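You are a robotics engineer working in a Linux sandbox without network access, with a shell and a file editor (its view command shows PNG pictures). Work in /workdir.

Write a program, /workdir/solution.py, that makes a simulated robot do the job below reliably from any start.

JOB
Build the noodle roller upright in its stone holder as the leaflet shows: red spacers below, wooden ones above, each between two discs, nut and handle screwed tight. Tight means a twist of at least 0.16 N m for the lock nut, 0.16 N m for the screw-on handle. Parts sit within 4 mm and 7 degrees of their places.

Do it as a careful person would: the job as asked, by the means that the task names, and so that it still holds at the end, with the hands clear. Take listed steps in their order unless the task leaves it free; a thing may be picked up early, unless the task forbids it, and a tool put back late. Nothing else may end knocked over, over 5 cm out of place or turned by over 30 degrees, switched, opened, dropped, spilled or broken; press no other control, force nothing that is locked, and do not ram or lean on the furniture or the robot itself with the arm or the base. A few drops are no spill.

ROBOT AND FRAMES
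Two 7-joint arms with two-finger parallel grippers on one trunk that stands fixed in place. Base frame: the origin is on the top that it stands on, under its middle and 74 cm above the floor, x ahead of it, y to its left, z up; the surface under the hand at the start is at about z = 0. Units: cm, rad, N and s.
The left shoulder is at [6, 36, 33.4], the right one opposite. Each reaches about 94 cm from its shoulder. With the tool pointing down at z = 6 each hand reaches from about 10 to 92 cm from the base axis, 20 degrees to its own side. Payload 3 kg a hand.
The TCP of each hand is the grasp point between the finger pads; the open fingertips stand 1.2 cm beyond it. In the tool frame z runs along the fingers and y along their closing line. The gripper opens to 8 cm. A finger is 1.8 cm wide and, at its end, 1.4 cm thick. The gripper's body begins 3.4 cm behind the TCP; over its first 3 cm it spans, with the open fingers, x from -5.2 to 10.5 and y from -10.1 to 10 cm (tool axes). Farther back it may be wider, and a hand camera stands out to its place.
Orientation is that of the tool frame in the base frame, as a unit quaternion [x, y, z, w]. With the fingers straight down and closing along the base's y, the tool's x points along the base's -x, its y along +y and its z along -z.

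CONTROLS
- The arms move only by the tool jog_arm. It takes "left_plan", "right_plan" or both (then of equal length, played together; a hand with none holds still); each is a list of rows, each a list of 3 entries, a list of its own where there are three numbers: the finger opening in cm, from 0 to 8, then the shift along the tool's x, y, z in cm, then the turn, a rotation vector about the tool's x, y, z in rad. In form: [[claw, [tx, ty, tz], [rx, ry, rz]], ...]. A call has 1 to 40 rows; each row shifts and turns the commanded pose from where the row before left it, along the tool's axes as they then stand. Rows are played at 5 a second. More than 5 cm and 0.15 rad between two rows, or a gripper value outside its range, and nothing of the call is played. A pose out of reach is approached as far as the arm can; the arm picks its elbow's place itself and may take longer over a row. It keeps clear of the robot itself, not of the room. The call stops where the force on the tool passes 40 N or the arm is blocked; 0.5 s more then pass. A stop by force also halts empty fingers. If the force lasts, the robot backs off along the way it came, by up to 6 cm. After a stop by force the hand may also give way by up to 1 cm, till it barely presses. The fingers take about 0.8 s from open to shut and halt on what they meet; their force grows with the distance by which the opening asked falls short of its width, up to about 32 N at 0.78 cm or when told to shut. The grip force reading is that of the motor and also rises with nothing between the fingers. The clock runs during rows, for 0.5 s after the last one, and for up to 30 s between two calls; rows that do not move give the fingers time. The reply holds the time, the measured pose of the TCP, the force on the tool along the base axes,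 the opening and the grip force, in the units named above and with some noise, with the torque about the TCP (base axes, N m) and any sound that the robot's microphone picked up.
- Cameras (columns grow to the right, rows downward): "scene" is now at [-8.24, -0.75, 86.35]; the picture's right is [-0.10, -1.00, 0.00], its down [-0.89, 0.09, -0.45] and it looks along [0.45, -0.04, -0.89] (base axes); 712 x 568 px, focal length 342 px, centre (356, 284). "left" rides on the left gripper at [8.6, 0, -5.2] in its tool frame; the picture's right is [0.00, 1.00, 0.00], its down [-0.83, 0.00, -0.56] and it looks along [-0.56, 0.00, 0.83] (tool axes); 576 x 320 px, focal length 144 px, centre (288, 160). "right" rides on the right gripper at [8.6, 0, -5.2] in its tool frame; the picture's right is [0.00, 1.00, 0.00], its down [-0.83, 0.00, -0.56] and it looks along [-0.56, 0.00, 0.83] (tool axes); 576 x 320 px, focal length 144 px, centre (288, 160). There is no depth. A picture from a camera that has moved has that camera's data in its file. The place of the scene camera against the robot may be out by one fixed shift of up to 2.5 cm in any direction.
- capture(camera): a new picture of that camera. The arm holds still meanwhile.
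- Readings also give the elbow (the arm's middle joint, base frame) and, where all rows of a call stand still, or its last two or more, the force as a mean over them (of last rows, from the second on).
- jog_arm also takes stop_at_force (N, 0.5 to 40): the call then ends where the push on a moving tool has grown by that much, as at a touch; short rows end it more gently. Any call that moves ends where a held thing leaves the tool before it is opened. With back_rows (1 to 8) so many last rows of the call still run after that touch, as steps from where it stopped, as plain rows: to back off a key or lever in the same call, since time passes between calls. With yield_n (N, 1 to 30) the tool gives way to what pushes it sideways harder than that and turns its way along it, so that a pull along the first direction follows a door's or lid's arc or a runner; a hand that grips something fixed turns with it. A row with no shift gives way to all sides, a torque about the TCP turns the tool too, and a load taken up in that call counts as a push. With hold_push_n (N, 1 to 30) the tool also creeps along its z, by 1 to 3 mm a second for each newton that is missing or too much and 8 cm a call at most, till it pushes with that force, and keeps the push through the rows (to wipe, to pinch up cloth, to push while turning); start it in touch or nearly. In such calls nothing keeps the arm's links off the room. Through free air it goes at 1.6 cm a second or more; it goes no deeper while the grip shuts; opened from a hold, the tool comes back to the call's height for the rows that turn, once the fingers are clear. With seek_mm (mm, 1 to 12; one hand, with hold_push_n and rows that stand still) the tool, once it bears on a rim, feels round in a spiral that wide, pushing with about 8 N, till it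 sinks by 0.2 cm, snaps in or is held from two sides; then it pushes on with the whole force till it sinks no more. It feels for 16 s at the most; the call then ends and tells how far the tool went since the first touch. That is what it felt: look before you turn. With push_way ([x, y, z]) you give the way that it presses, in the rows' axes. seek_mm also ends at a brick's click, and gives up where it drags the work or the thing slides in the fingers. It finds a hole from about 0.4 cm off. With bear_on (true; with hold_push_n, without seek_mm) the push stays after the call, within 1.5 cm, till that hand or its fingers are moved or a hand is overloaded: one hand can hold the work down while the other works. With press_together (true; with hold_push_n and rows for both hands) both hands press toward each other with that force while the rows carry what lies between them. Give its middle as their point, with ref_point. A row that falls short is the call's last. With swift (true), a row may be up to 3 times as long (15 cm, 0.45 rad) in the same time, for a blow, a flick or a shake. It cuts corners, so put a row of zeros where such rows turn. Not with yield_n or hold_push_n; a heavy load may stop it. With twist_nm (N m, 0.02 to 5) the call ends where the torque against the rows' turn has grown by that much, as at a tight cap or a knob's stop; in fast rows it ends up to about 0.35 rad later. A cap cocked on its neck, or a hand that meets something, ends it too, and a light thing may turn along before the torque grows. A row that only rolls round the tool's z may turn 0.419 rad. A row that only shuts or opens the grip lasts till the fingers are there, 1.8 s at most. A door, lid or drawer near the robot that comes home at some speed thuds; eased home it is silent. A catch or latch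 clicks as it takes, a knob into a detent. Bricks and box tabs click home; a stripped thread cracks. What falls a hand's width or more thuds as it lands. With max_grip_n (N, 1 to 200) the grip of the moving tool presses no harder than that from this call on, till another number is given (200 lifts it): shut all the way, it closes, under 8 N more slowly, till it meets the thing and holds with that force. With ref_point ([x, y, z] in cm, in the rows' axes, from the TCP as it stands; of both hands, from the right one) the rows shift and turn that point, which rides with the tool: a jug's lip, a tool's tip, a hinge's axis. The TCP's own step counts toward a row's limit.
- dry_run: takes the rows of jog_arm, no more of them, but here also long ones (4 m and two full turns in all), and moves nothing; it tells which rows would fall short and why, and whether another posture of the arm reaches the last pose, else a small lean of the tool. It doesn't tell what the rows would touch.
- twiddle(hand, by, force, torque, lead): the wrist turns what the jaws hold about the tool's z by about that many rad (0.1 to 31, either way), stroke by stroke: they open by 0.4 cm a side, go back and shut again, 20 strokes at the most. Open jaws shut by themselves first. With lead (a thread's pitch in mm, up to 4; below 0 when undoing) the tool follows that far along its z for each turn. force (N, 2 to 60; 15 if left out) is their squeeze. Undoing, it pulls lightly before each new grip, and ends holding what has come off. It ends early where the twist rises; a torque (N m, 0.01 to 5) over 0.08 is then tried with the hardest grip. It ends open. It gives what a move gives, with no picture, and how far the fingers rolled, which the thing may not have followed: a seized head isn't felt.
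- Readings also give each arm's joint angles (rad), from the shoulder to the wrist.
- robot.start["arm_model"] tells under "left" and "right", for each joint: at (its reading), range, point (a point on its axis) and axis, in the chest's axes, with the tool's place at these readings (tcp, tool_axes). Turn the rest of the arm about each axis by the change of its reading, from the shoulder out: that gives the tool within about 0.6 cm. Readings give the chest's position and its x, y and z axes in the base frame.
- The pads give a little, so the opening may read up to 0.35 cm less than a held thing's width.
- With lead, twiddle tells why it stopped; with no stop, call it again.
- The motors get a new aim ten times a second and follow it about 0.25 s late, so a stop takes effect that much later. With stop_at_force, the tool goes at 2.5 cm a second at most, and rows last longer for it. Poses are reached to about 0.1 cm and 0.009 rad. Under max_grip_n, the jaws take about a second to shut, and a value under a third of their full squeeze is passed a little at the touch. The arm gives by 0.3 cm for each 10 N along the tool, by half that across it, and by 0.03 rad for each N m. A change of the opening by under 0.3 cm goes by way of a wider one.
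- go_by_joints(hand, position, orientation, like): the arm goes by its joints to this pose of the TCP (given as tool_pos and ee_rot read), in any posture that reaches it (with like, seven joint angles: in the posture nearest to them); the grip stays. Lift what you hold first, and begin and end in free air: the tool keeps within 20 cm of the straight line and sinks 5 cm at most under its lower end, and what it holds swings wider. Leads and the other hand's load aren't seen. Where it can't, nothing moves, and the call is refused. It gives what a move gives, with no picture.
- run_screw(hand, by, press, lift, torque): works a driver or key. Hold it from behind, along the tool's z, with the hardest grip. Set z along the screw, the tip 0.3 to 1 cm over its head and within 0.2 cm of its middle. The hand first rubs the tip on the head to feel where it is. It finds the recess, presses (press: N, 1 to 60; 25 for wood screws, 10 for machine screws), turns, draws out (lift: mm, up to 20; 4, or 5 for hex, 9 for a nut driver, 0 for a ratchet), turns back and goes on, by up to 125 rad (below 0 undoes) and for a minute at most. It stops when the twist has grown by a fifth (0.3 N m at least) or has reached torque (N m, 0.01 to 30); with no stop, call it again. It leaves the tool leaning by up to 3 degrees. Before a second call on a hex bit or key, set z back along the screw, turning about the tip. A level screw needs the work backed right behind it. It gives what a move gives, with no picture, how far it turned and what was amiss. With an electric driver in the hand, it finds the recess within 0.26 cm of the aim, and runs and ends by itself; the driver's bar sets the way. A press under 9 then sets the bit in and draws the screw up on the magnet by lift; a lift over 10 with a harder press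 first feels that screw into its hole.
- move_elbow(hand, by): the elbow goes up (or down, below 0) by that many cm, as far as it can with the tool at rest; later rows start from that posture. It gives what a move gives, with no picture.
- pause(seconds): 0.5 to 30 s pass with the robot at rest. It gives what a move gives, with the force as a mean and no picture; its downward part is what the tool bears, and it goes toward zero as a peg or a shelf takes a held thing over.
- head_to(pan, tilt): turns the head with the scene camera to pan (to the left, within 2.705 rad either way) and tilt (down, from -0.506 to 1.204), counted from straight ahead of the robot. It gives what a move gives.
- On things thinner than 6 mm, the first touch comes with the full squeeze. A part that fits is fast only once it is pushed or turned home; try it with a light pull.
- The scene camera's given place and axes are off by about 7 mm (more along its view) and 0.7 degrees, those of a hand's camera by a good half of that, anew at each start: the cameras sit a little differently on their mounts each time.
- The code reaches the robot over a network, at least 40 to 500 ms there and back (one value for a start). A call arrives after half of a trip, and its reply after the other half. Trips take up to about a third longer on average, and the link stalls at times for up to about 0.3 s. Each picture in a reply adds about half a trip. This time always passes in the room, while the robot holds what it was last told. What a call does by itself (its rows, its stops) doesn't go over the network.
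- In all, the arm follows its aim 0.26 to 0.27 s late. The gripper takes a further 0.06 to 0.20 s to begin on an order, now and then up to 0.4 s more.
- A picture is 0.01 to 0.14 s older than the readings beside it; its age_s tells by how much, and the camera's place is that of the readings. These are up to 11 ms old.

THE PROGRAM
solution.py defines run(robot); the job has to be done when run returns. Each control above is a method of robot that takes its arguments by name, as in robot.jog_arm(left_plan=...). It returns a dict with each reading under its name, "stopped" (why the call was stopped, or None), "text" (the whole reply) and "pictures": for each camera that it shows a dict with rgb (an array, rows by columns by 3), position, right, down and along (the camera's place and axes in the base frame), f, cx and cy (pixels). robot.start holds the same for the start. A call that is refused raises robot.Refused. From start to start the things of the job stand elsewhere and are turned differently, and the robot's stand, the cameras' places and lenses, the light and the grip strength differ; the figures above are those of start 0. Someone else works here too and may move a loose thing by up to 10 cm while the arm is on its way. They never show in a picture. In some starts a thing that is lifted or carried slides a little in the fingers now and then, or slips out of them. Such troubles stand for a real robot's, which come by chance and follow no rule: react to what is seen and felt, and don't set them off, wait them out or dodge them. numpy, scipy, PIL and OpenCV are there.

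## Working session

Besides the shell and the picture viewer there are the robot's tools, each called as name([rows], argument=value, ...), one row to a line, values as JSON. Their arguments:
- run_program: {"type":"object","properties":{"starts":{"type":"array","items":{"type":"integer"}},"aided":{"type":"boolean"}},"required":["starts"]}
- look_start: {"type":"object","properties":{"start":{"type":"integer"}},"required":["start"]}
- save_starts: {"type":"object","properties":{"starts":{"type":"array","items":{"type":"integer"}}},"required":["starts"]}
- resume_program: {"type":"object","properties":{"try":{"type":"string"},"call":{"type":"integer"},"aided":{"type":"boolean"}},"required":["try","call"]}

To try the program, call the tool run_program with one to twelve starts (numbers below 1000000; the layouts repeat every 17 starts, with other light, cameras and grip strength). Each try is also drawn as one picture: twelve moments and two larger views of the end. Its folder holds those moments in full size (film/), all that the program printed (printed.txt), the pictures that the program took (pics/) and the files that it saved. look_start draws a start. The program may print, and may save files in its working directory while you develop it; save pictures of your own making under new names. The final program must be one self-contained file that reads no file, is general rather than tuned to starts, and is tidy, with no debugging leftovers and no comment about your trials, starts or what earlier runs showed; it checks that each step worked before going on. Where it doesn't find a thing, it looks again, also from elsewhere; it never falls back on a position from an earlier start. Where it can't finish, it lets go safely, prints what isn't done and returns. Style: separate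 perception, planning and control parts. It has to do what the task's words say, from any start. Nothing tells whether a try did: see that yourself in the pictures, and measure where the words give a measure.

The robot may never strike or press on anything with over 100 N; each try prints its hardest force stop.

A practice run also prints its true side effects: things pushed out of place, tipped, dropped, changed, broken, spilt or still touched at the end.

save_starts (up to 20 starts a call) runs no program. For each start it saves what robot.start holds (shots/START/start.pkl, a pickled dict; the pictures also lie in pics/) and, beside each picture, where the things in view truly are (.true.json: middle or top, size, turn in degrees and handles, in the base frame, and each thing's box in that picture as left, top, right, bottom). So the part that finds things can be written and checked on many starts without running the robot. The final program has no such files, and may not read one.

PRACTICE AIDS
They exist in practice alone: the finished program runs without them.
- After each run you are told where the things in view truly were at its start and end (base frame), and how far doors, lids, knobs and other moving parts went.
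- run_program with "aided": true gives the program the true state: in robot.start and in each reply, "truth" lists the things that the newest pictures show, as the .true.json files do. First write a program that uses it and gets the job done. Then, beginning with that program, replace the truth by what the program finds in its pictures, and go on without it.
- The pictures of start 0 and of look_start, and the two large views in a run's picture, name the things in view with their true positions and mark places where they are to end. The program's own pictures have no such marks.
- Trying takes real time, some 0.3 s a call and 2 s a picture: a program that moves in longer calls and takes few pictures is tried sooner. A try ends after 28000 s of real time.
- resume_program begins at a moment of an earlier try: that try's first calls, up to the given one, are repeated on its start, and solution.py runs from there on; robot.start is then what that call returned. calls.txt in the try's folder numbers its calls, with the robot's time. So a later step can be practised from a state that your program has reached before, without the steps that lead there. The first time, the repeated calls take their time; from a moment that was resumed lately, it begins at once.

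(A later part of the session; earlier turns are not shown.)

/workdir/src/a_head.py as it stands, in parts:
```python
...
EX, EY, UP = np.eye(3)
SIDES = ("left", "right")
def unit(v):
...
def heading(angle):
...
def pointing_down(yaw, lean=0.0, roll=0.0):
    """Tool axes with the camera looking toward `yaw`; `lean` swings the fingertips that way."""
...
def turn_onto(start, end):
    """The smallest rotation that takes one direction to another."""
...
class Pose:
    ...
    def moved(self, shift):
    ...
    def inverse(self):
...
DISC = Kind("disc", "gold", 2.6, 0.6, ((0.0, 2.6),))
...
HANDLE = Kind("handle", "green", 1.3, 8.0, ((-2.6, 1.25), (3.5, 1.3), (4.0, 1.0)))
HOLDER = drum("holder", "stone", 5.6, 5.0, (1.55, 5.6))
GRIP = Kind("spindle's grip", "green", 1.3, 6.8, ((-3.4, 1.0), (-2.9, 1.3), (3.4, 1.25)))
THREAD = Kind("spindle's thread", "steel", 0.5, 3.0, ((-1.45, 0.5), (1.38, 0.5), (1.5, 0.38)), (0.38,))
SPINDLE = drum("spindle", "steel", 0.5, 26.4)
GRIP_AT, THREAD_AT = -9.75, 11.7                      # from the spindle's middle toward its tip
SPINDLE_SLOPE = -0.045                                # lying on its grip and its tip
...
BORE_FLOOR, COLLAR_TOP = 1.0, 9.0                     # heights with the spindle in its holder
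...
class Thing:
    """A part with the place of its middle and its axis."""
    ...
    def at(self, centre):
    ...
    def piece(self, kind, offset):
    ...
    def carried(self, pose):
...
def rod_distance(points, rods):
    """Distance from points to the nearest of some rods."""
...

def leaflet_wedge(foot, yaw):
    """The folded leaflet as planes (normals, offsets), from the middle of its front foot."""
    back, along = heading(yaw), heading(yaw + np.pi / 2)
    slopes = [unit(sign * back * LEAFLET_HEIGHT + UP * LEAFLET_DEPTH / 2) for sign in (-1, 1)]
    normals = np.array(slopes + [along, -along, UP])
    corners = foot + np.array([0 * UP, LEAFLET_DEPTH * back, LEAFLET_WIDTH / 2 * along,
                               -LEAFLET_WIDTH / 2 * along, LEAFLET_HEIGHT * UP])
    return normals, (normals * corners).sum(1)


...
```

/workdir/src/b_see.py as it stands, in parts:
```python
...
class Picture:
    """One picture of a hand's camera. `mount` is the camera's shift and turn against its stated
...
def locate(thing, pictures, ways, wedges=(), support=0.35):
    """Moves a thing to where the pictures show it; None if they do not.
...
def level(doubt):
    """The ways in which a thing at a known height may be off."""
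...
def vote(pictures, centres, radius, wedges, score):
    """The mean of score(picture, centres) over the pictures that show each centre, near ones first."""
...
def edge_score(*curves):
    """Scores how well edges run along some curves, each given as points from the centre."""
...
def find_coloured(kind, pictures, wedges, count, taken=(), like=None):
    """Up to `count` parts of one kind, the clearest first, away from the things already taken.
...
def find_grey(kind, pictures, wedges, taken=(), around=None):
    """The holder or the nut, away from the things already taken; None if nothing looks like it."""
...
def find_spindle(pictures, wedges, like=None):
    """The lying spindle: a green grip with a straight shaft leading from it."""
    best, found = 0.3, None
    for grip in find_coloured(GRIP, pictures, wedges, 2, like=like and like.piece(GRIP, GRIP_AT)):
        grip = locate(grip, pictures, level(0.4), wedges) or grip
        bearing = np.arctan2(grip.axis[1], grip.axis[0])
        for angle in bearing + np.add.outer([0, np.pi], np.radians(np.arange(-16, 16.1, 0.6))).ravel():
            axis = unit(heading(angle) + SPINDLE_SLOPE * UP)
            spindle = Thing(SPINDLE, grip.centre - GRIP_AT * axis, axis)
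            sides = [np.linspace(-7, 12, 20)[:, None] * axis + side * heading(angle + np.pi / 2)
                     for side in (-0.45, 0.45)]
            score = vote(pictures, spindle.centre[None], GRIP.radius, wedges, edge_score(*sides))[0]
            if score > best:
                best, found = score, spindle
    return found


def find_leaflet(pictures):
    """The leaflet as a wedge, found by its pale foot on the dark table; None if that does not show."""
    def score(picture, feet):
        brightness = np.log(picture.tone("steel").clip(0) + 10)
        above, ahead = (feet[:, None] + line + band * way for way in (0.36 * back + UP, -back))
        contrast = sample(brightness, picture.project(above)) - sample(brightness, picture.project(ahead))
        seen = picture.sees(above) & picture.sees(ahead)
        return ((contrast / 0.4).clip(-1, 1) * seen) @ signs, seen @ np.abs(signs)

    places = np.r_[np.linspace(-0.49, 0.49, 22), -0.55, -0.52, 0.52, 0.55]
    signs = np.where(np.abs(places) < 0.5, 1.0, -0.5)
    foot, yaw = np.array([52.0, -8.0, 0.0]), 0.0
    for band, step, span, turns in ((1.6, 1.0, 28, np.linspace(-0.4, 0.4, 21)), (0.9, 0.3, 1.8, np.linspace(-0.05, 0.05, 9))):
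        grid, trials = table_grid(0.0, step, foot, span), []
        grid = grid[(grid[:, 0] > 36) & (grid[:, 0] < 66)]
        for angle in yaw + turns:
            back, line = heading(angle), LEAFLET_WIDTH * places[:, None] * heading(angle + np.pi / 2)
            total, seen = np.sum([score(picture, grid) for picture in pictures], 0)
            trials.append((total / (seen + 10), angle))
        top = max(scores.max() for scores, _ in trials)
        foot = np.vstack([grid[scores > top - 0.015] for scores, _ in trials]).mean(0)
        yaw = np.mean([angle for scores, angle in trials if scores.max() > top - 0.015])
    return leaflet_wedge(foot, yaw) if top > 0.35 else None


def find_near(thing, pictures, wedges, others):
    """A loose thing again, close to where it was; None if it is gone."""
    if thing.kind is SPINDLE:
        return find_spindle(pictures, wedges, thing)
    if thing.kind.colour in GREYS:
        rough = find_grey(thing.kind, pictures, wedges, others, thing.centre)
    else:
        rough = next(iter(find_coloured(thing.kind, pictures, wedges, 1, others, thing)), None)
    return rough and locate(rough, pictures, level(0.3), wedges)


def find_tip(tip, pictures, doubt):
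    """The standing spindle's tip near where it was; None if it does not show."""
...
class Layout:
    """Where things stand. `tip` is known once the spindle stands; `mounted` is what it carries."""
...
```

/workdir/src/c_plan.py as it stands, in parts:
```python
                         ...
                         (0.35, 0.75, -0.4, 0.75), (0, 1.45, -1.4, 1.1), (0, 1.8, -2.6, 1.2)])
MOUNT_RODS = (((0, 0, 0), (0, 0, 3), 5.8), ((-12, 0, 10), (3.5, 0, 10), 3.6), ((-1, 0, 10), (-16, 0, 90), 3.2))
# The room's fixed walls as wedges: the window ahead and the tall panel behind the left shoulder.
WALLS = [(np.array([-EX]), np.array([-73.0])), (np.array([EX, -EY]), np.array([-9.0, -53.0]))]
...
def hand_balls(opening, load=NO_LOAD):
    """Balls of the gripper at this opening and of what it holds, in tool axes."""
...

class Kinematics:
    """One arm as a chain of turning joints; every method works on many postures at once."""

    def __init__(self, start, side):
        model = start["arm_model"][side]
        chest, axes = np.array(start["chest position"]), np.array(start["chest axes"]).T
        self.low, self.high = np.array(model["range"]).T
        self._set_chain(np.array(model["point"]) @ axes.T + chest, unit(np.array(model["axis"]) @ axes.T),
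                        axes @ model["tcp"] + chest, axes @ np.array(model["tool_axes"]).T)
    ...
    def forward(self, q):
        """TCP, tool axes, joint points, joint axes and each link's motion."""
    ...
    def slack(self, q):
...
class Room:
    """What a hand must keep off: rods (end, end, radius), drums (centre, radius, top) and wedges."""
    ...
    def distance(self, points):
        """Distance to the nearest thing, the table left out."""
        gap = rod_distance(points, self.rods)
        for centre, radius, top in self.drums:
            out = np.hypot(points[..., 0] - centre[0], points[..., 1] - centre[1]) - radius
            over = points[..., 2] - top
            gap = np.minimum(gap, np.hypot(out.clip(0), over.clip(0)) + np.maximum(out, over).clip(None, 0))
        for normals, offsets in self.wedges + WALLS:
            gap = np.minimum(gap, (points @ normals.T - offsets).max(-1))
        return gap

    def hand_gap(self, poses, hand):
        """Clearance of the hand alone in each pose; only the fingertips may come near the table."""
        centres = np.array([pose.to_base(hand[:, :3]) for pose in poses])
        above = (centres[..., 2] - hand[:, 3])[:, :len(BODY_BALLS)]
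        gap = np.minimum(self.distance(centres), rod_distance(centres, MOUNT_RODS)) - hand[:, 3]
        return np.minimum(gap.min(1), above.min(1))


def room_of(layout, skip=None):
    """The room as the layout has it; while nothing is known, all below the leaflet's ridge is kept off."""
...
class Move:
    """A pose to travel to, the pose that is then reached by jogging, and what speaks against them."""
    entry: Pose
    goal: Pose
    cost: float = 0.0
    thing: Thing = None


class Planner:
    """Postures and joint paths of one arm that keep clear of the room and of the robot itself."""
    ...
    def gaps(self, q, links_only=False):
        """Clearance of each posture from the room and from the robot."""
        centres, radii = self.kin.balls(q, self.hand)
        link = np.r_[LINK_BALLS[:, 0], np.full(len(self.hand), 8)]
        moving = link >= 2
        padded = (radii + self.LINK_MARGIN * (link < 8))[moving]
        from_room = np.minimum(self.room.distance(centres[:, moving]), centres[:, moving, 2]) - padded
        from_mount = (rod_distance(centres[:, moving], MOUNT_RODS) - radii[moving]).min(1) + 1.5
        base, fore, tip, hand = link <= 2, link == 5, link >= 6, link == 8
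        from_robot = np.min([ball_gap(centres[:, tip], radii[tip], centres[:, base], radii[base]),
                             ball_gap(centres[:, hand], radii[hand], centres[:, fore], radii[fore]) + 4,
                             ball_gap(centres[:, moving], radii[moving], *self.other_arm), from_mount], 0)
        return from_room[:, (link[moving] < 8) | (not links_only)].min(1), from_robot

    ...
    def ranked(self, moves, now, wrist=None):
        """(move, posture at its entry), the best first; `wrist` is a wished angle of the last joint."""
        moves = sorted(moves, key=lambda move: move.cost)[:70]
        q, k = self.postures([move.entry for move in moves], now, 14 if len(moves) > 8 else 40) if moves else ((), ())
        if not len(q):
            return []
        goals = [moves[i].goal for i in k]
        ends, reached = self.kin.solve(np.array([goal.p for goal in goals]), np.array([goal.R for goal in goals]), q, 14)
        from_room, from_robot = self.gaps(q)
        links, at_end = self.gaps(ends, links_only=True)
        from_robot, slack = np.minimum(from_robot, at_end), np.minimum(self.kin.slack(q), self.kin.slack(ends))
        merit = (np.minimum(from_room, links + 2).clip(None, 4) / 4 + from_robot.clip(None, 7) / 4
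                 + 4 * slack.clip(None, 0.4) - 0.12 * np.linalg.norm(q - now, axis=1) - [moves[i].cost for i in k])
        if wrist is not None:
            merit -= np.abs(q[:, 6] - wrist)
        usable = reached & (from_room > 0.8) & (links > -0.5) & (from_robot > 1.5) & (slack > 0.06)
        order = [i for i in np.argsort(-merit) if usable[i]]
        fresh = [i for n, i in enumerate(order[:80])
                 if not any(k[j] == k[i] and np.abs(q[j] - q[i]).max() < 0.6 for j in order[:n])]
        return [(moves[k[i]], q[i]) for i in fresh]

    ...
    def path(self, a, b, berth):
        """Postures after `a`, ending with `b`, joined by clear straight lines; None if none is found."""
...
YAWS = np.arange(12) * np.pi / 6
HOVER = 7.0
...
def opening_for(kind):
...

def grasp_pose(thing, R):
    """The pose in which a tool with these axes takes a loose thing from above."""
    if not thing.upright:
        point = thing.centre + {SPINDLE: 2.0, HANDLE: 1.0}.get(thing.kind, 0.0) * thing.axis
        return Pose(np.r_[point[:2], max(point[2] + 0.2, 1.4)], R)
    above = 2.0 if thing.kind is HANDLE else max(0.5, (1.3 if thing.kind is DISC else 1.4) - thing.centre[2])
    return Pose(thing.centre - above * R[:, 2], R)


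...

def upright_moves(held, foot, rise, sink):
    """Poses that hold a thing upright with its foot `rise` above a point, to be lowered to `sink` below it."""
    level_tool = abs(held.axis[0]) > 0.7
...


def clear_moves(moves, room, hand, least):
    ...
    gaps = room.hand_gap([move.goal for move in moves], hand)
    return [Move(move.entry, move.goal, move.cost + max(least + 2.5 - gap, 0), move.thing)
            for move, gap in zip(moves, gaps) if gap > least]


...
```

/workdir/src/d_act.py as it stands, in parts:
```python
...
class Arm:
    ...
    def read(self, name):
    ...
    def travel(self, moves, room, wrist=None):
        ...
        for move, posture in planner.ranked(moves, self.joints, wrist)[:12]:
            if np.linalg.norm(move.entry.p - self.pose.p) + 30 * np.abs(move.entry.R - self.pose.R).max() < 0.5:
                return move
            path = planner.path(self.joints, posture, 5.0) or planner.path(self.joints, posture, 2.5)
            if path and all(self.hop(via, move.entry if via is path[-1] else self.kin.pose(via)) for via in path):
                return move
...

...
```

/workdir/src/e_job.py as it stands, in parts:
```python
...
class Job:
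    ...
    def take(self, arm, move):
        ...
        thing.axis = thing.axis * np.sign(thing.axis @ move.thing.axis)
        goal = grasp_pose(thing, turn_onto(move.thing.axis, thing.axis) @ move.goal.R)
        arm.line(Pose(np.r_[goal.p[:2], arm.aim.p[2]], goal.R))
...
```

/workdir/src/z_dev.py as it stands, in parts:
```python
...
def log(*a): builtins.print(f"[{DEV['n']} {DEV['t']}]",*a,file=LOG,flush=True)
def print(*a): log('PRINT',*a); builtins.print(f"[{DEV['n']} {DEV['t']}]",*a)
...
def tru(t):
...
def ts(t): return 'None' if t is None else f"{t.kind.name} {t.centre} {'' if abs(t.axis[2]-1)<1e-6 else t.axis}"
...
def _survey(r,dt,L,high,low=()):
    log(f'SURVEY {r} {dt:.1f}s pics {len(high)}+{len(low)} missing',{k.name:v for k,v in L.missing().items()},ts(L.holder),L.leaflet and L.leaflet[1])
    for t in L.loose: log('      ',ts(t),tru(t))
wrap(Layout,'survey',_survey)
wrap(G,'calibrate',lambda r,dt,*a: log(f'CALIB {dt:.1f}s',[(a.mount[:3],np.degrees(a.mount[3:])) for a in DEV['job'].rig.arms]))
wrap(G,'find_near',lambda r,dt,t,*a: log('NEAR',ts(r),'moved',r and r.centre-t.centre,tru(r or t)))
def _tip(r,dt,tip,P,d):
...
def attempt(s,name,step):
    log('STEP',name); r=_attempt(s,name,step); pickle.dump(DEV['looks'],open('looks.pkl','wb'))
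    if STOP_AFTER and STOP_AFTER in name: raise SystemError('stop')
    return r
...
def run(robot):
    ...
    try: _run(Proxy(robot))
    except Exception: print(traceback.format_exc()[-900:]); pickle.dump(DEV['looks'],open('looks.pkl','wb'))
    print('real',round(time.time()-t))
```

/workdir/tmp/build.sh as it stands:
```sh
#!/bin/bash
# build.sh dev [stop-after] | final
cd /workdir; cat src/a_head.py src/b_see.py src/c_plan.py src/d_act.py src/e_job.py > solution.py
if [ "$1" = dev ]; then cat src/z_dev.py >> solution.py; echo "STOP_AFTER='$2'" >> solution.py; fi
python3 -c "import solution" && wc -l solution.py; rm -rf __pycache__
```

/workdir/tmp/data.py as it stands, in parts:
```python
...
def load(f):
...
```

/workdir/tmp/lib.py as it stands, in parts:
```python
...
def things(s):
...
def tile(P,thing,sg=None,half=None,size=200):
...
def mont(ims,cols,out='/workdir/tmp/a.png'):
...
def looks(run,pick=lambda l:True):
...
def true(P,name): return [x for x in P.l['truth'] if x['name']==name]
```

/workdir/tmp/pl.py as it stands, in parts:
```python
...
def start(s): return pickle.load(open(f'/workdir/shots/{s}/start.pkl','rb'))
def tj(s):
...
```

View /workdir/tmp/a.png

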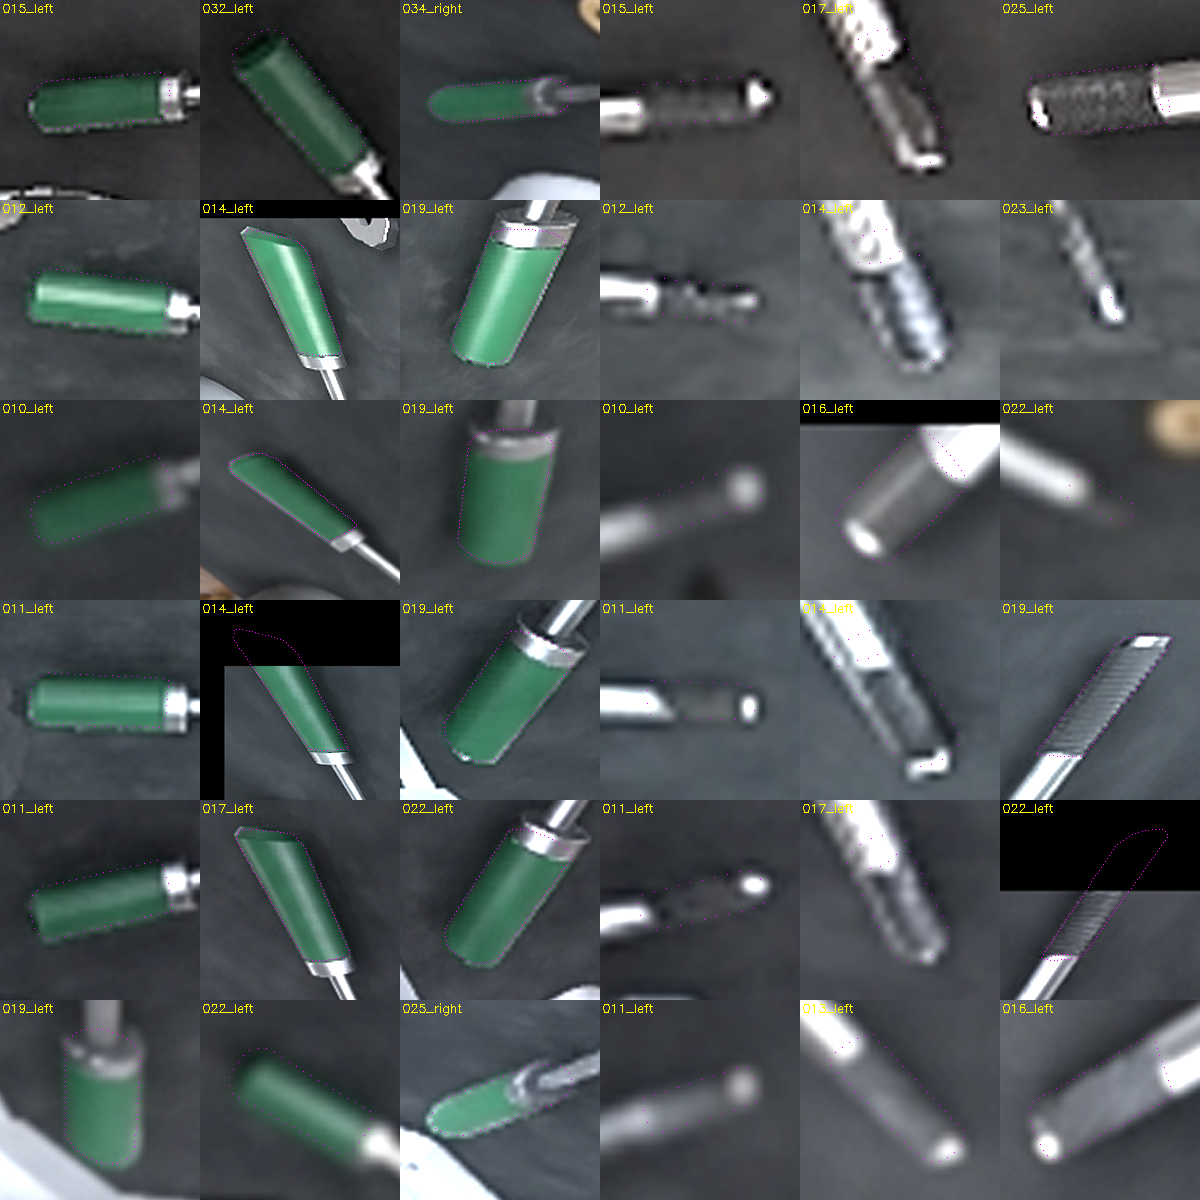

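```bash
cd /workdir; python3 - <<'EOF'
p='src/b_see.py'; s=open(p).read()
old=s[s.index("    best, found = 0.3, None\n    for grip in find_coloured(GRIP"):s.index("def find_leaflet")]
new='''    best, found = 0.3, None
    for grip in find_coloured(GRIP, pictures, wedges, 2, like=like and like.piece(GRIP, GRIP_AT)):
        grip = locate(grip, pictures, level(0.4), wedges) or grip
        bearing = np.arctan2(grip.axis[1], grip.axis[0])
        for angle in bearing + np.add.outer([0, np.pi], np.radians(np.arange(-16, 16.1, 0.6))).ravel():
            axis = unit(heading(angle) + SPINDLE_SLOPE * UP)
            spindle = Thing(SPINDLE, grip.centre - GRIP_AT * axis, axis)
            sides = [np.linspace(-7, 12, 20)[:, None] * axis + side * heading(angle + np.pi / 2)
                     for side in (-0.45, 0.45)]
            score = vote(pictures, spindle.centre[None], GRIP.radius, wedges, edge_score(*sides))[0]
            if score > best:
                best, found = score, spindle
    grip = found and locate(found.piece(GRIP, GRIP_AT), pictures, [0.8 * found.axis * (1, 1, 0)], wedges)
    return grip.piece(SPINDLE, -GRIP_AT) if grip else found


'''
s=s.replace(old,new); open(p,'w').write(s)
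EOF
cd tmp; cat > t13.py <<'EOF'
from lib import *
ims=[]
for s in (1,10,13):
    Ps=looks(f'017_start{s}',lambda l:l['n']<60 and l['tip'] is None and not l['held'])
    tr=[t for P in Ps for t in true(P,'roller spindle')][0]
    sp=find_spindle(Ps[2:12],[])
    side=np.cross(UP,sp.axis)
    def e(c): d=c-tr['centre']; return np.array([d@sp.axis,d@side])
    h=find_spindle(Ps[-1:],[],sp)
    print(s,e(sp.centre),e(h.centre),sp.axis,h.axis)
    ims+=[tile(Ps[-1],h.piece(GRIP,GRIP_AT),size=300),tile(Ps[-1],sp.piece(GRIP,GRIP_AT),size=300)]
mont(ims,2)
EOF
python3 t13.py
```

```text
1 [-0.14 -0.17] [-0.36 -0.06] [ 0.08 -1.   -0.04] [ 0.09 -1.   -0.04]
10 [-0.07 -0.05] [-0.71  0.14] [-0.11 -0.99 -0.04] [-0.13 -0.99 -0.04]Traceback (most recent call last):
  File "/workdir/tmp/t13.py", line 10, in <module>
    print(s,e(sp.centre),e(h.centre),sp.axis,h.axis)
                           ^^^^^^^^
AttributeError: 'NoneType' object has no attribute 'centre'
```

View /workdir/tmp/a.png

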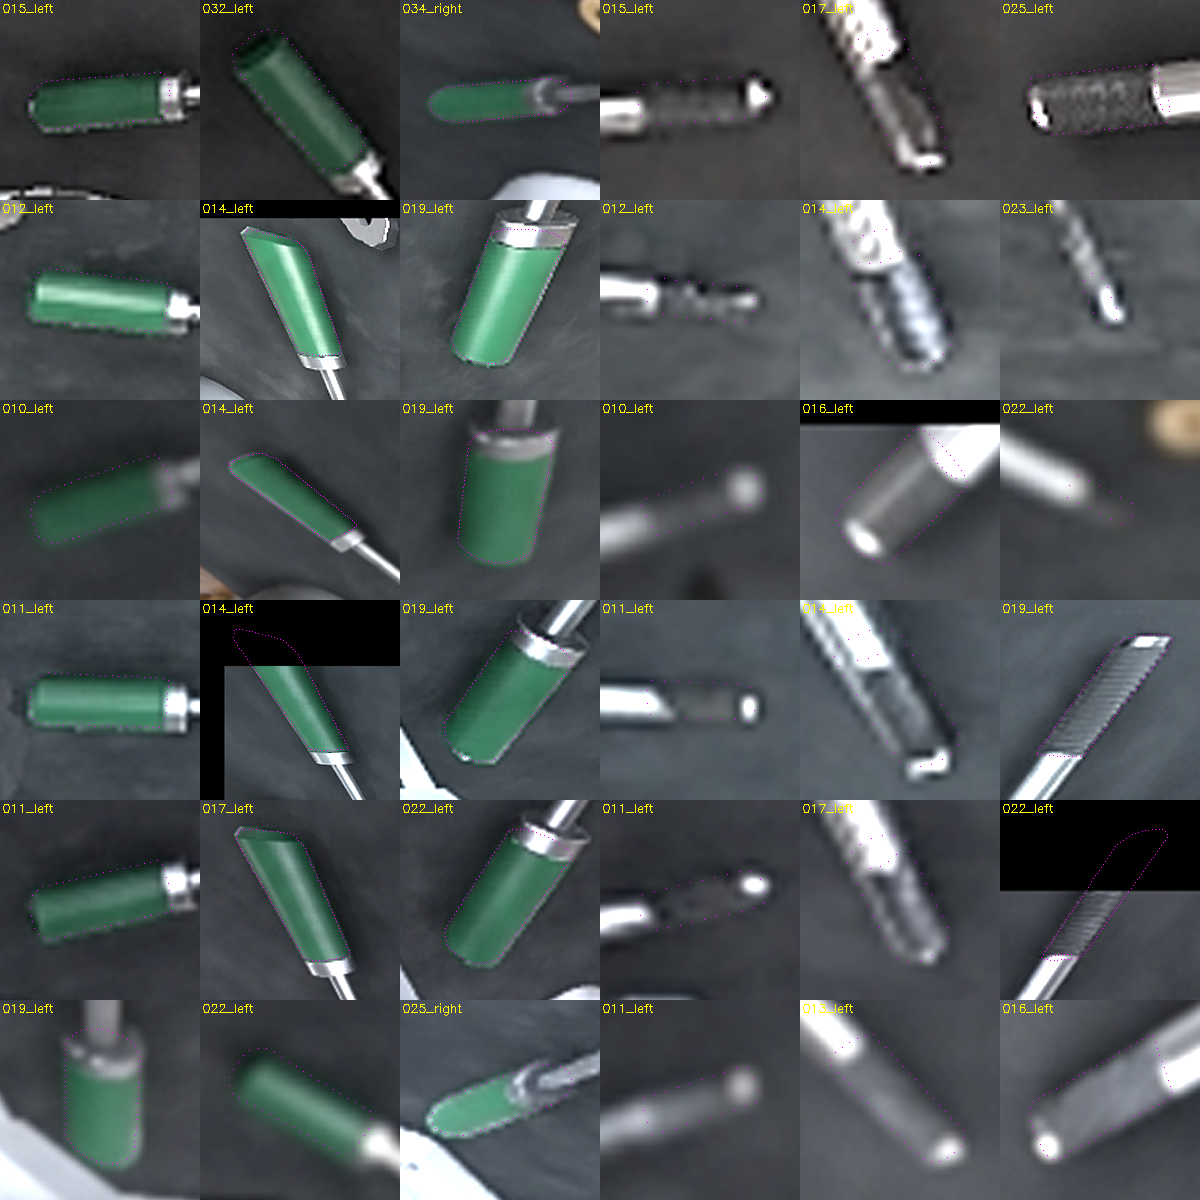

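```bash
cd /workdir; python3 - <<'EOF'
p='src/b_see.py'; s=open(p).read()
s=s.replace('''        return find_spindle(pictures, wedges, thing)
''','''        found = find_spindle(pictures, wedges, thing)
        along = found and (found.centre - thing.centre) @ found.axis
        return found and found.at(found.centre - along * (abs(along) < 2) * found.axis)
''')
open(p,'w').write(s)

p='src/a_head.py'; s=open(p).read()
s=s.replace('''def leaflet_wedge(''','''def drum_distance(points, centre, radius, top):
    """Distance from points to an upright drum on the table."""
    out, over = np.hypot(points[..., 0] - centre[0], points[..., 1] - centre[1]) - radius, points[..., 2] - top
    return np.hypot(out.clip(0), over.clip(0)) + np.maximum(out, over).clip(None, 0)


def leaflet_wedge(''')
open(p,'w').write(s)

p='src/c_plan.py'; s=open(p).read()
s=s.replace('''MOUNT_RODS = (((0, 0, 0), (0, 0, 3), 5.8), ((-12, 0, 10), (3.5, 0, 10), 3.6), ((-1, 0, 10), (-16, 0, 90), 3.2))
''','')
s=s.replace('''class Kinematics:''','''def post_distance(points):
    """Distance to the post that carries the head: to its bracket, its foot or its pole."""
    bracket = np.linalg.norm((np.abs(points - (-3, 0, 6)) - (9.1, 2.8, 6)).clip(0), axis=-1)
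    pole = rod_distance(points, [((-1, 0, 10), (-16, 0, 90), 3.2)])
    return np.min([bracket, drum_distance(points, (0, 0), 5.5, 3.0), pole], 0)


class Kinematics:''')
s=s.replace('''        for centre, radius, top in self.drums:
            out = np.hypot(points[..., 0] - centre[0], points[..., 1] - centre[1]) - radius
            over = points[..., 2] - top
            gap = np.minimum(gap, np.hypot(out.clip(0), over.clip(0)) + np.maximum(out, over).clip(None, 0))
''','''        for measures in self.drums:
            gap = np.minimum(gap, drum_distance(points, *measures))
''')
s=s.replace("np.minimum(self.distance(centres), rod_distance(centres, MOUNT_RODS)) - hand[:, 3]","np.minimum(self.distance(centres), post_distance(centres) - 0.5) - hand[:, 3]")
s=s.replace("from_mount = (rod_distance(centres[:, moving], MOUNT_RODS) - radii[moving]).min(1) + 1.5","from_post = (post_distance(centres[:, moving]) - radii[moving]).min(1) + 1.0")
s=s.replace("*self.other_arm), from_mount], 0)","*self.other_arm), from_post], 0)")
s=s.replace('''        merit = (np.minimum(from_room, links + 2).clip(None, 4) / 4 + from_robot.clip(None, 7) / 4
                 + 4 * slack.clip(None, 0.4) - 0.12 * np.linalg.norm(q - now, axis=1) - [moves[i].cost for i in k])
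''','''        elbow_in = (1 - self.kin.forward(q)[2][:, 3, 1] / self.kin.shoulder[1]).clip(0)
        merit = (np.minimum(from_room, links + 2).clip(None, 4) / 4 + from_robot.clip(None, 7) / 4
                 + 4 * slack.clip(None, 0.4) - 0.12 * np.linalg.norm(q - now, axis=1) - 1.5 * elbow_in
                 - [moves[i].cost for i in k])
''')
old=s[s.index("def grasp_pose(thing, R):"):s.index("def upright_moves(")]
new='''def grasp_pose(thing, R, offset):
    """The pose in which a tool with these axes takes a loose thing `offset` along its axis."""
    point = thing.centre + offset * thing.axis
    low = 1.4 - (point[2] + 0.2 * (not thing.upright) + 0.9 * np.sqrt(1 - R[2, 2] ** 2) * -1.0 * (not thing.upright))
    if not thing.upright:
        return Pose(np.r_[point[:2], max(point[2] + 0.2, 1.4 + 0.6 * abs(R[2, 0]))], R)
    return Pose(point - max(1.35 - point[2], 0) * R[:, 2], R)


'''
s=s.replace(old,'''def grips(thing):
    """The ways to grip a loose thing from above, as (tool axes, offset along the thing, cost).
    The camera of a hand that takes a lying thing is on the side of its upper end."""
    if thing.upright:
        leans = (0, -0.15, 0.15, -0.3, 0.3) if thing.kind is DISC and thing.centre[2] > 1 else (0, -0.12, 0.12)
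        offset = 2.0 if thing.kind is HANDLE else 0.5
        return [(pointing_down(yaw, lean), offset, 5 * abs(lean)) for yaw in YAWS for lean in leans]
    yaw = np.arctan2(-thing.axis[1], -thing.axis[0])
    if thing.kind is SPINDLE:
        return [(pointing_down(yaw, lean), offset, 3 * abs(lean) + 0.15 * abs(offset - 1.5))
                for offset in (1.5, 0, -1.5, -2.6, -3.6, 4, 6.5, 9) for lean in (0, -0.15, 0.15, -0.3, 0.3)]
    offset, flips = (1.0, (0,)) if thing.kind is HANDLE else (0.0, (0, np.pi))
    return [(pointing_down(yaw + flip, lean), offset, 5 * abs(lean)) for lean in (0, -0.15, 0.15) for flip in flips]


def grasp_pose(thing, R, offset):
    """The pose for one of these grips, with the fingertips just clear of the table."""
    lowest = 1.38 + 0.7 * abs(R[2, 0])
    if thing.upright:
        return Pose(thing.centre - max(offset, (lowest - thing.centre[2]) / -R[2, 2]) * R[:, 2], R)
    point = thing.centre + offset * thing.axis
    return Pose(np.r_[point[:2], max(point[2] + 0.2, lowest)], R)


def seat_gap(layout, spindle, pose):
    """How far a hand that takes the spindle in this pose will be from the holder when it is in."""
    floor = np.r_[layout.holder.centre[:2], BORE_FLOOR]
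    seated = upright_moves(spindle.carried(pose.inverse()), floor, 0.0, 0.0)[0].goal
    return Room(drums=[(floor, HOLDER.radius, HOLDER.length)]).hand_gap([seated], hand_balls(1.0))[0]


def grasp_moves(layout, kind):
    """Ways to take one of the loose parts of a kind."""
    moves, hand, whole_room = [], hand_balls(opening_for(kind)), room_of(layout)
    for thing in (thing for thing in layout.loose if thing.kind is kind):
        options, room = grips(thing), room_of(layout, thing)
        poses = [grasp_pose(thing, R, offset) for R, offset, _ in options]
        gaps = np.min([room.hand_gap([pose.moved(rise * UP) for pose in poses], hand) for rise in (0, 2, 4)], 0)
        if kind is SPINDLE:
            gaps = np.minimum(gaps, [seat_gap(layout, thing, pose) - 0.6 for pose in poses])
        for rise, least, extra in ((HOVER, 3.0, 0.0), (2 * HOVER, 1.5, 0.6), (HOVER, 0.5, 2.0)):
            aloft = whole_room.hand_gap([pose.moved(rise * UP) for pose in poses], hand)
            moves += [Move(pose.moved(rise * UP), pose, cost + extra + 3 * max(1.2 - gap, 0), thing, offset)
                      for pose, (_, offset, cost), gap, above in zip(poses, options, gaps, aloft)
                      if gap > -0.1 and above > least]
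    return moves


''')
s=s.replace('''    cost: float = 0.0
    thing: Thing = None
''','''    cost: float = 0.0
    thing: Thing = None       # for a grasp, what it takes
    offset: float = 0.0       # and how far along it
''')
s=s.replace("Move(move.entry, move.goal, move.cost + max(least + 2.5 - gap, 0), move.thing)","Move(move.entry, move.goal, move.cost + max(least + 2.5 - gap, 0))")
s=s.replace("\n\n\n\nYAWS","\n\n\nYAWS")
open(p,'w').write(s)

p='src/d_act.py'; s=open(p).read()
s=s.replace('''            if np.linalg.norm(move.entry.p - self.pose.p) + 30 * np.abs(move.entry.R - self.pose.R).max() < 0.5:
                return move
''','''            away = np.linalg.norm(move.entry.p - self.pose.p) + 30 * np.abs(move.entry.R - self.pose.R).max()
            if away < 0.5 and np.abs(posture - self.joints).max() < 0.5:
                return move
''')
open(p,'w').write(s)
p='src/e_job.py'; s=open(p).read()
s=s.replace("turn_onto(move.thing.axis, thing.axis) @ move.goal.R)","turn_onto(move.thing.axis, thing.axis) @ move.goal.R, move.offset)")
open(p,'w').write(s)

p='src/z_dev.py'; s=open(p).read()
s=s.replace("""    for t in L.loose: log('      ',ts(t),tru(t))
""","""    if low:
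        for t in L.loose: log('      ',ts(t),tru(t))
        if L.tip is None: pickle.dump(dict(leaflet=L.leaflet,holder=L.holder.centre,loose=[(t.kind.name,t.centre,t.axis) for t in L.loose]),open('layout.pkl','wb'))
""")
s=s.replace("raise SystemError('stop')","raise KeyboardInterrupt")
s=s.replace("    except Exception: print","    except KeyboardInterrupt: pass\n    except Exception: print")
open(p,'w').write(s)
EOF
tmp/build.sh dev "finding the parts"
```

```text
1634 solution.py
```

```bash
cd /workdir/tmp; cat >> pl.py <<'EOF'
def layout_of(s):
    f=f'/workdir/tmp/lay{s}.pkl'
    if not os.path.exists(f):
        st=start(s); K={d:Kinematics(st,d) for d in SIDES}
        B=[K[d].balls(np.array([st[d+'_joint angles']]),hand_balls(8.)) for d in SIDES]
        balls=(np.vstack([b[0][0] for b in B]),np.concatenate([b[1] for b in B]))
        Ps=[Picture(st['pictures'][d],np.zeros(6),balls) for d in SIDES]
        leaf=find_leaflet(Ps); h=leaf and find_grey(HOLDER,Ps,[leaf])
        pickle.dump((leaf,h and h.centre),open(f,'wb'))
    leaf,h=pickle.load(open(f,'rb')); T=tj(s)
    L=Layout(leaflet=leaf,holder=h is not None and Thing(HOLDER,h))
    L.loose=[t for t in things(s) if t.kind is not HOLDER]
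    x=T['roller spindle'][0]; 
    L.loose.append(Thing(SPINDLE,np.array(x['centre']),unit(heading(np.radians(x['yaw']+103))+SPINDLE_SLOPE*UP)))
    return L
EOF
sed -i 's/^if __name__==.__main__.:/if 0:/' pl.py
cat > p11.py <<'EOF'
from pl import *
for s in range(17):
    L=layout_of(s); print(s,L.holder and L.holder.centre,L.leaflet and L.leaflet[1])
EOF
python3 p11.py
```

```text
0 [36.  -8.   2.5] [-45.88  64.01   0.04  41.96  26.5 ]
1 False [-46.81  64.94  16.82  25.18  26.5 ]
2 [ 37.  -19.    2.5] [-50.07  68.2   -6.83  48.83  26.5 ]
3 [40.5 16.   2.5] [-46.71  64.85   2.79  39.21  26.5 ]
4 [45.  15.   2.5] [-48.79  66.93  13.36  28.64  26.5 ]
5 [36.  -8.5  2.5] [-44.44  62.58  10.92  31.08  26.5 ]
6 [36.5 -8.5  2.5] [-51.8   69.94   3.75  38.25  26.5 ]
7 [ 36.5 -18.5   2.5] [-42.88  61.01  -3.24  45.24  26.5 ]
8 [37.  -9.   2.5] [-49.7   67.83  30.49  11.51  26.5 ]
9 False [-43.69  61.82  16.33  25.67  26.5 ]
10 [41.5  2.   2.5] [-44.38  62.51  -1.36  43.36  26.5 ]
11 False [-44.63  62.76   5.97  36.03  26.5 ]
12 [37.  -8.5  2.5] [-51.02  69.16   6.12  35.88  26.5 ]
13 [ 36.  -17.5   2.5] [-50.74  68.87  -2.19  44.19  26.5 ]
14 [36.5 -8.5  2.5] [-48.25  66.39  23.55  18.45  26.5 ]
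15 [37.  -9.   2.5] [-45.98  64.12  20.91  21.09  26.5 ]
16 [37.   1.5  2.5] [-48.16  66.29  30.71  11.29  26.5 ]
```

```bash
cd /workdir/tmp; for s in 1 4 10; do grep SURVEY ../runs/017_start$s/log.txt | sed -n 3p; done | cut -c1-150; cat > p11.py <<'EOF'
from pl import *
H={1:(31.5,1.5),4:(36.5,-18.5),3:(36.5,-18.5),9:(36.5,-8.5),11:(36.5,-18.5),10:(41.5,1.5)}
QR={'left':np.array([-0.05,-0.59,0.04,2.64,0.03,1.09,-1.94]),'right':np.array([0.14,-0.58,-0.38,2.6,-0.23,1.1,-1.82])}
for s in range(17):
    L=layout_of(s)
    if s in H: L.holder=Thing(HOLDER,np.r_[H[s],2.5])
    st=start(s); K={d:Kinematics(st,d) for d in SIDES}
    t=time.time(); moves=grasp_moves(L,SPINDLE); out=''
    for d,o in (SIDES,SIDES[::-1]):
        c,r=K[o].balls(QR[o][None],hand_balls(8.))
        P=Planner(K[d],room_of(L),hand_balls(3.5),(c[0],r))
        R=P.ranked(moves,QR[d])
        for m,q in R[:12]:
            if P.path(QR[d],q,5.) or P.path(QR[d],q,2.5):
                out+=f'{d} cost {m.cost:.2f} off {m.offset} lean {m.goal.R[2,0]:.2f} rise {m.entry.p[2]-m.goal.p[2]:.0f} gaps {np.ravel(P.gaps(q[None]))} q {q}'; break
        if out: break
    print(s,len(moves),out,round(time.time()-t,1))
EOF
python3 p11.py
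```

```text
[44 61.1] SURVEY True 8.3s pics 2+8 missing {} holder [36.42 -3.55  2.5 ]  [-46.83  64.96  16.63  25.37  26.5 ]
[28 55.8] SURVEY True 8.4s pics 2+8 missing {} holder [36.52 -8.43  2.5 ]  [-48.63  66.76  16.07  25.93  26.5 ]
[44 69.9] SURVEY True 7.5s pics 2+8 missing {} holder [36.6  -8.45  2.5 ]  [-44.43  62.57  25.13  16.87  26.5 ]
0 93 left cost 0.00 off 1.5 lean 0.00 rise 7 gaps [6.13 8.1 ] q [ 0.11  0.24  1.03  2.74  2.48 -0.34 -0.15] 0.3
1 78 left cost 0.00 off 1.5 lean 0.00 rise 7 gaps [5.59 8.21] q [-0.08  0.26  1.07  2.74  2.44 -0.35  0.17] 0.3
2 8 left cost 2.17 off 9 lean -0.15 rise 14 gaps [13.32  5.95] q [-0.04  0.88  1.5   2.38 -1.03  1.18 -2.78] 0.2
3 83 left cost 0.75 off 6.5 lean 0.00 rise 7 gaps [6.34 7.59] q [-0.55  1.28  1.42  2.65 -1.56  1.24 -2.06] 0.5
4 29 left cost 1.12 off 9 lean 0.00 rise 7 gaps [6.44 4.85] q [ 0.17  0.27  0.94  2.68 -0.65  0.37 -2.54] 0.2
5 60 left cost 0.45 off 1.5 lean 0.15 rise 7 gaps [6.18 5.79] q [ 0.12  0.33  1.16  2.67  2.45 -0.3  -0.17] 0.3
6 93 left cost 0.00 off 1.5 lean 0.00 rise 7 gaps [6.13 9.99] q [-0.03  0.29  1.    2.69  2.44 -0.38  0.12] 0.4
7 10 left cost 4.10 off -1.5 lean 0.00 rise 14 gaps [12.73  5.29] q [-0.63  1.29  1.71  2.87 -1.36  1.34 -2.58] 0.2
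8 93 left cost 0.00 off 1.5 lean 0.00 rise 7 gaps [6.13 9.9 ] q [-0.15  0.27  0.97  2.69  2.47 -0.37 -0.13] 0.4
9 93 left cost 0.38 off 4 lean 0.00 rise 7 gaps [6.23 6.93] q [ 0.26  0.21  1.03  2.77  2.55 -0.32  0.12] 0.3
10 46 left cost 0.67 off 0 lean 0.15 rise 7 gaps [6.12 6.54] q [ 1.44  0.16 -0.44  2.7  -2.4  -0.24 -1.38] 0.4
11 23 left cost 3.16 off 1.5 lean 0.30 rise 7 gaps [6.25 4.26] q [-0.12  0.23  1.49  2.81  2.46 -0.09  0.06] 0.2
12 93 left cost 0.45 off 1.5 lean 0.15 rise 7 gaps [6.18 8.79] q [-0.15  0.28  1.15  2.7   2.45 -0.26  0.05] 0.4
13 49 left cost 1.12 off 9 lean 0.00 rise 7 gaps [6.44 5.4 ] q [-0.24  0.64  1.26  2.61 -1.16  0.67 -2.29] 0.3
14 46 left cost 1.73 off 9 lean 0.00 rise 14 gaps [13.24  8.27] q [-0.45  1.28  1.63  2.61 -1.37  1.35 -2.31] 0.3
15 34 left cost 0.90 off 1.5 lean 0.30 rise 7 gaps [6.25 5.74] q [-0.07  0.37  1.33  2.7   2.44 -0.19 -0.23] 0.2
16 73 left cost 0.00 off 1.5 lean 0.00 rise 7 gaps [6.13 6.32] q [ 0.16  0.22  1.1   2.78  2.48 -0.32 -0.21] 0.2
```

```bash
cd /workdir; sed -n '/^\[35 /,/^\[57 /p' runs/017_start13/log.txt | cut -c1-170; grep -h "SPINDLE in" runs/017*/log.txt | cut -c1-150; grep -n "torque" runs/017_start13/calls.txt | head -3; head -c 1500 runs/017_start13/calls.txt
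```

```text
[35 84.1] LOOK left
[35 84.1] NEAR spindle [15.8   8.23  0.86] [ 0.36 -0.93 -0.04] moved [-0.2  1.2  0. ] true[16.2, 6.6, 1.0] tilt 93 err[-0.4   1.63 -0.14]
[36 85.5]   l jog 2  [16.36, 6.37, 8.42] F [0.7, -0.9, -0.2] Tz 0.0 w 3.51 q7 -2.208 
[37 89.6]   l jog 17 {'stop_at_force': 6.0} [16.59, 6.24, 1.41] F [0.0, -0.6, 0.2] Tz 0.01 w 3.51 q7 -2.166 
[38 90.7]   l jog 2  [16.56, 6.32, 1.4] F [-0.7, -0.6, 0.1] Tz 0.02 w 3.51 q7 -2.164 
[39 92.2]   l jog 2  [16.54, 6.31, 1.41] F [-1.1, 0.2, 0.5] Tz 0.05 w 0.92 q7 -2.164 
[40 93.9]   l jog 5  [16.45, 6.38, 8.31] F [-0.8, -0.4, -1.4] Tz -0.02 w 0.92 q7 -2.211 
[41 96.4]   l go_   [15.47, 2.38, 16.6] F [-0.5, -0.2, -2.1] Tz -0.06 w 0.92 q7 -1.625 
[42 99.6]   l go_   [34.77, -12.61, 22.15] F [-0.2, 0.9, -2.4] Tz 0.01 w 0.92 q7 -0.209 
[43 101.7]   l go_   [36.74, -17.83, 24.17] F [-0.4, 0.5, -1.8] Tz 0.0 w 0.92 q7 0.492 
[43 101.7] TRAVEL left 0.3s of 48 cost 0.0 q [0.35 0.35 0.5  2.22 1.92 1.05 0.49]
[44 104.7]   r go_   [26.49, -38.63, 13.53] F [0.4, 0.5, 1.1] Tz -0.02 w 7.97 q7 -1.74 
[45 107.5]   r go_   [33.91, -35.67, 30.34] F [-0.1, 0.8, 0.0] Tz 0.02 w 7.97 q7 -0.742 
[45 107.5] TRAVEL right 0.2s of 60 cost 2.0 q [ 0.62 -1.35 -0.88  2.96 -0.59  1.16 -0.74]
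[46 107.5] LOOK right
[47 109.8]   r go_   [39.64, -29.07, 24.0] F [0.7, -0.3, 0.9] Tz 0.0 w 7.97 q7 -1.194 
[47 109.8] TRAVEL right 0.2s of 51 cost 0.0 q [ 1.2  -1.11 -1.25  2.75 -0.71  1.09 -1.19]
[48 109.8] LOOK right
[49 111.6]   r go_   [41.98, -46.07, 33.03] F [1.2, -0.1, -0.9] Tz 0.02 w 7.97 q7 -1.354 
[49 111.6] TRAVEL right 0.1s of 9 cost 0.0 q [ 0.88 -1.02 -0.96  2.54 -0.78  1.4  -1.35]
[49 111.6] SPINDLE in hand spindle [-0.26 -0.01  0.65] [ 1.    0.02 -0.08] true[36.7, -18.2, 23.9] tilt 1 err[-0.15 -0.27 -0.01] holder [ 36.6  -18.43   2.5 ]  
[50 112.8]   l jog 2  [37.01, -17.65, 24.23] F [0.3, -0.5, -2.0] Tz 0.0 w 0.92 q7 0.504 
[51 114.0]   l jog 3  [36.57, -17.82, 19.25] F [0.2, -0.3, -1.5] Tz -0.02 w 0.92 q7 0.401 
[52 115.1]   l jog 2  [36.82, -17.99, 19.45] F [0.1, 0.1, -1.8] Tz -0.01 w 0.92 q7 0.41 
[53 116.2]   l jog 2  [36.81, -18.0, 19.29] F [-0.4, 1.2, -1.6] Tz -0.01 w 0.92 q7 0.407 
[54 119.5]   l jog 14 {'stop_at_force': 6.0} [36.84, -18.15, 14.52] F [0.4, 0.9, 0.3] Tz 0.01 w 0.92 q7 0.326 ["stopped in row 13 (left hand): the force on the tool chang
[55 121.2]   l jog 3  [36.87, -18.08, 14.53] F [-0.9, 0.1, -0.2] Tz -0.01 w 4.02 q7 0.326 
[56 125.0]   l jog 15 {'stop_at_force': 15.0} [38.5, -12.26, 14.59] F [0.1, 0.1, -0.2] Tz -0.01 w 4.02 q7 0.33 
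[57 129.2]   l go_   [42.01, 36.0, 32.96] F [-0.8, -0.1, -0.2] Tz 0.0 w 4.02 q7 -2.142 
[64 111.7] SPINDLE in hand spindle [-1.57  0.    0.51] [ 1.   -0.    0.06] true[36.4, -3.4, 22.5] tilt 0 err[ 0.01 -0.18  0.08] holder [36.35 -3.47  2
[68 129.0] SPINDLE in hand spindle [-0.68 -0.01  0.54] [0.98 0.01 0.22] true[36.6, -8.2, 23.4] tilt 0 err[-0.01 -0.28  0.05] holder [36.64 -8.33  2.5 
[49 111.6] SPINDLE in hand spindle [-0.26 -0.01  0.65] [ 1.    0.02 -0.08] true[36.7, -18.2, 23.9] tilt 1 err[-0.15 -0.27 -0.01] holder [ 36.6  -18.43
1 1.2 s jog_arm
2 2.9 s jog_arm
3 4.2 s go_by_joints
4 8.1 s go_by_joints
5 11.3 s go_by_joints
6 11.5 s capture
7 11.8 s capture
8 17.3 s go_by_joints
9 17.5 s capture
10 21.8 s go_by_joints
11 21.9 s capture
12 25.3 s go_by_joints
13 25.4 s capture
14 32.3 s go_by_joints
15 32.5 s capture
16 34.5 s go_by_joints
17 36.2 s go_by_joints
18 36.4 s capture
19 38.8 s go_by_joints
20 39.0 s capture
21 43.3 s go_by_joints
22 45.4 s go_by_joints
23 45.5 s capture
24 48.8 s go_by_joints
25 49.0 s capture
26 52.4 s go_by_joints
27 52.5 s capture
28 54.4 s go_by_joints
29 54.5 s capture
30 73.4 s capture
31 75.0 s jog_arm
32 78.0 s go_by_joints
33 80.0 s go_by_joints
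34 84.1 s jog_arm
35 84.3 s capture
36 85.5 s jog_arm
37 89.6 s jog_arm
38 90.7 s jog_arm
39 92.2 s jog_arm
40 93.9 s jog_arm
41 96.4 s go_by_joints
42 99.6 s go_by_joints
43 101.7 s go_by_joints
44 104.7 s go_by_joints
45 107.5 s go_by_joints
46 107.7 s capture
47 109.8 s go_by_joints
48 110.0 s capture
49 111.6 s go_by_joints
50 112.8 s jog_arm
51 114.0 s jog_arm
52 115.1 s jog_arm
53 116.2 s jog_arm
54 119.5 s jog_arm
55 121.2 s jog_arm
56 125.0 s jog_arm
57 129.2 s go_by_joints
58 132.7 s go_by_joints
59 132.9 s capture
60 136.2 s go_by_joints
61 136.4 s capture
62 139.0 s go_by_joints
63 139.2 s capture
64 140.5 s jog_arm
65 142.8 s go_by_joints
66 144.0 s go_by_joints
67 144.2 s capture
68 145.4 s jog_arm
69 149.5 s jog_arm
70 151.3 s jog_arm
71 153.0 s jog_arm
72 154.7 s go_by_joints
73 156.2 s go_by_joints
74 158.8
```

```bash
cd /workdir/tmp; cat > t14.py <<'EOF'
from lib import *
ims=[]
for s in (1,10,13):
    Ps=looks(f'017_start{s}',lambda l:l['tip'] is not None and l['pose'].p[2]>27 and np.linalg.norm(l['pose'].p[:2]-l['tip'][:2])<8)
    for P in Ps:
        tr=true(P,'roller spindle')
        if not tr: continue
        c=np.r_[tr[0]['centre'][:2],27.4]; t=find_tip(c,[P],.3)
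        v=unit((c-P.stated.p)*(1,1,0))
        print(s,P.l['n'],P.l['side'],P.l['held'] and P.l['held'].kind.name,'z',P.l['pose'].p[2].round(1),'view',v[:2],None if t is None else (t-c)[:2])
        if t is not None: ims.append(tile(P,Thing(THREAD,t-1.5*UP)))
mont(ims[:24],6)
EOF
python3 t14.py
```

```text
1 74 left None z 34.1 view [ 0.03 -1.  ] [-0.02  0.01]
1 76 left None z 34.1 view [-1. -0.] [-0.02 -0.08]
1 92 right disc z 31.4 view [-0.5  -0.87] [-0.1   0.01]
1 99 right None z 32.5 view [-0.48 -0.88] [-0.11 -0.  ]
1 124 left red spacer z 32.0 view [-0.49 -0.87] [ 0.01 -0.03]
1 129 left None z 32.6 view [-0.49 -0.87] [-0.07 -0.04]
1 148 right disc z 31.4 view [-0.87  0.49] [-0.04 -0.04]
1 155 right None z 32.4 view [-0.86  0.5 ] [-0.06 -0.06]
10 79 left None z 34.1 view [-0.02 -1.  ] [0.05 0.13]
10 81 left None z 34.1 view [-1.   -0.01] [0.13 0.04]
10 96 right disc z 31.4 view [-1.   -0.01] [0.15 0.05]
10 101 right None z 32.4 view [-1. -0.] [0.17 0.05]
10 152 left red spacer z 32.1 view [-0.04  1.  ] [ 0.01 -0.02]
10 158 left None z 32.7 view [-0.02  1.  ] [ 0.02 -0.03]
10 175 right disc z 31.4 view [-1.    0.01] [0.14 0.08]
10 182 right None z 32.4 view [-1. -0.] [0.21 0.02]
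13 59 left None z 34.1 view [-0.04 -1.  ] [0.06 0.13]
13 61 left None z 34.2 view [-1.    0.03] [0.14 0.05]
13 75 right disc z 31.3 view [-0.87 -0.5 ] [0.16 0.08]
13 82 right None z 32.2 view [-0.87 -0.5 ] [0.16 0.09]
13 200 left red spacer z 31.9 view [-0.51 -0.86] [0.09 0.14]
13 207 left None z 32.7 view [-0.51 -0.86] [0.09 0.13]
13 221 right disc z 31.5 view [-1.   -0.03] [0.17 0.05]
13 227 right disc z 31.3 view [-1.   -0.01] [0.22 0.03]
13 238 right None z 32.3 view [-1.   -0.01] [0.16 0.08]
```

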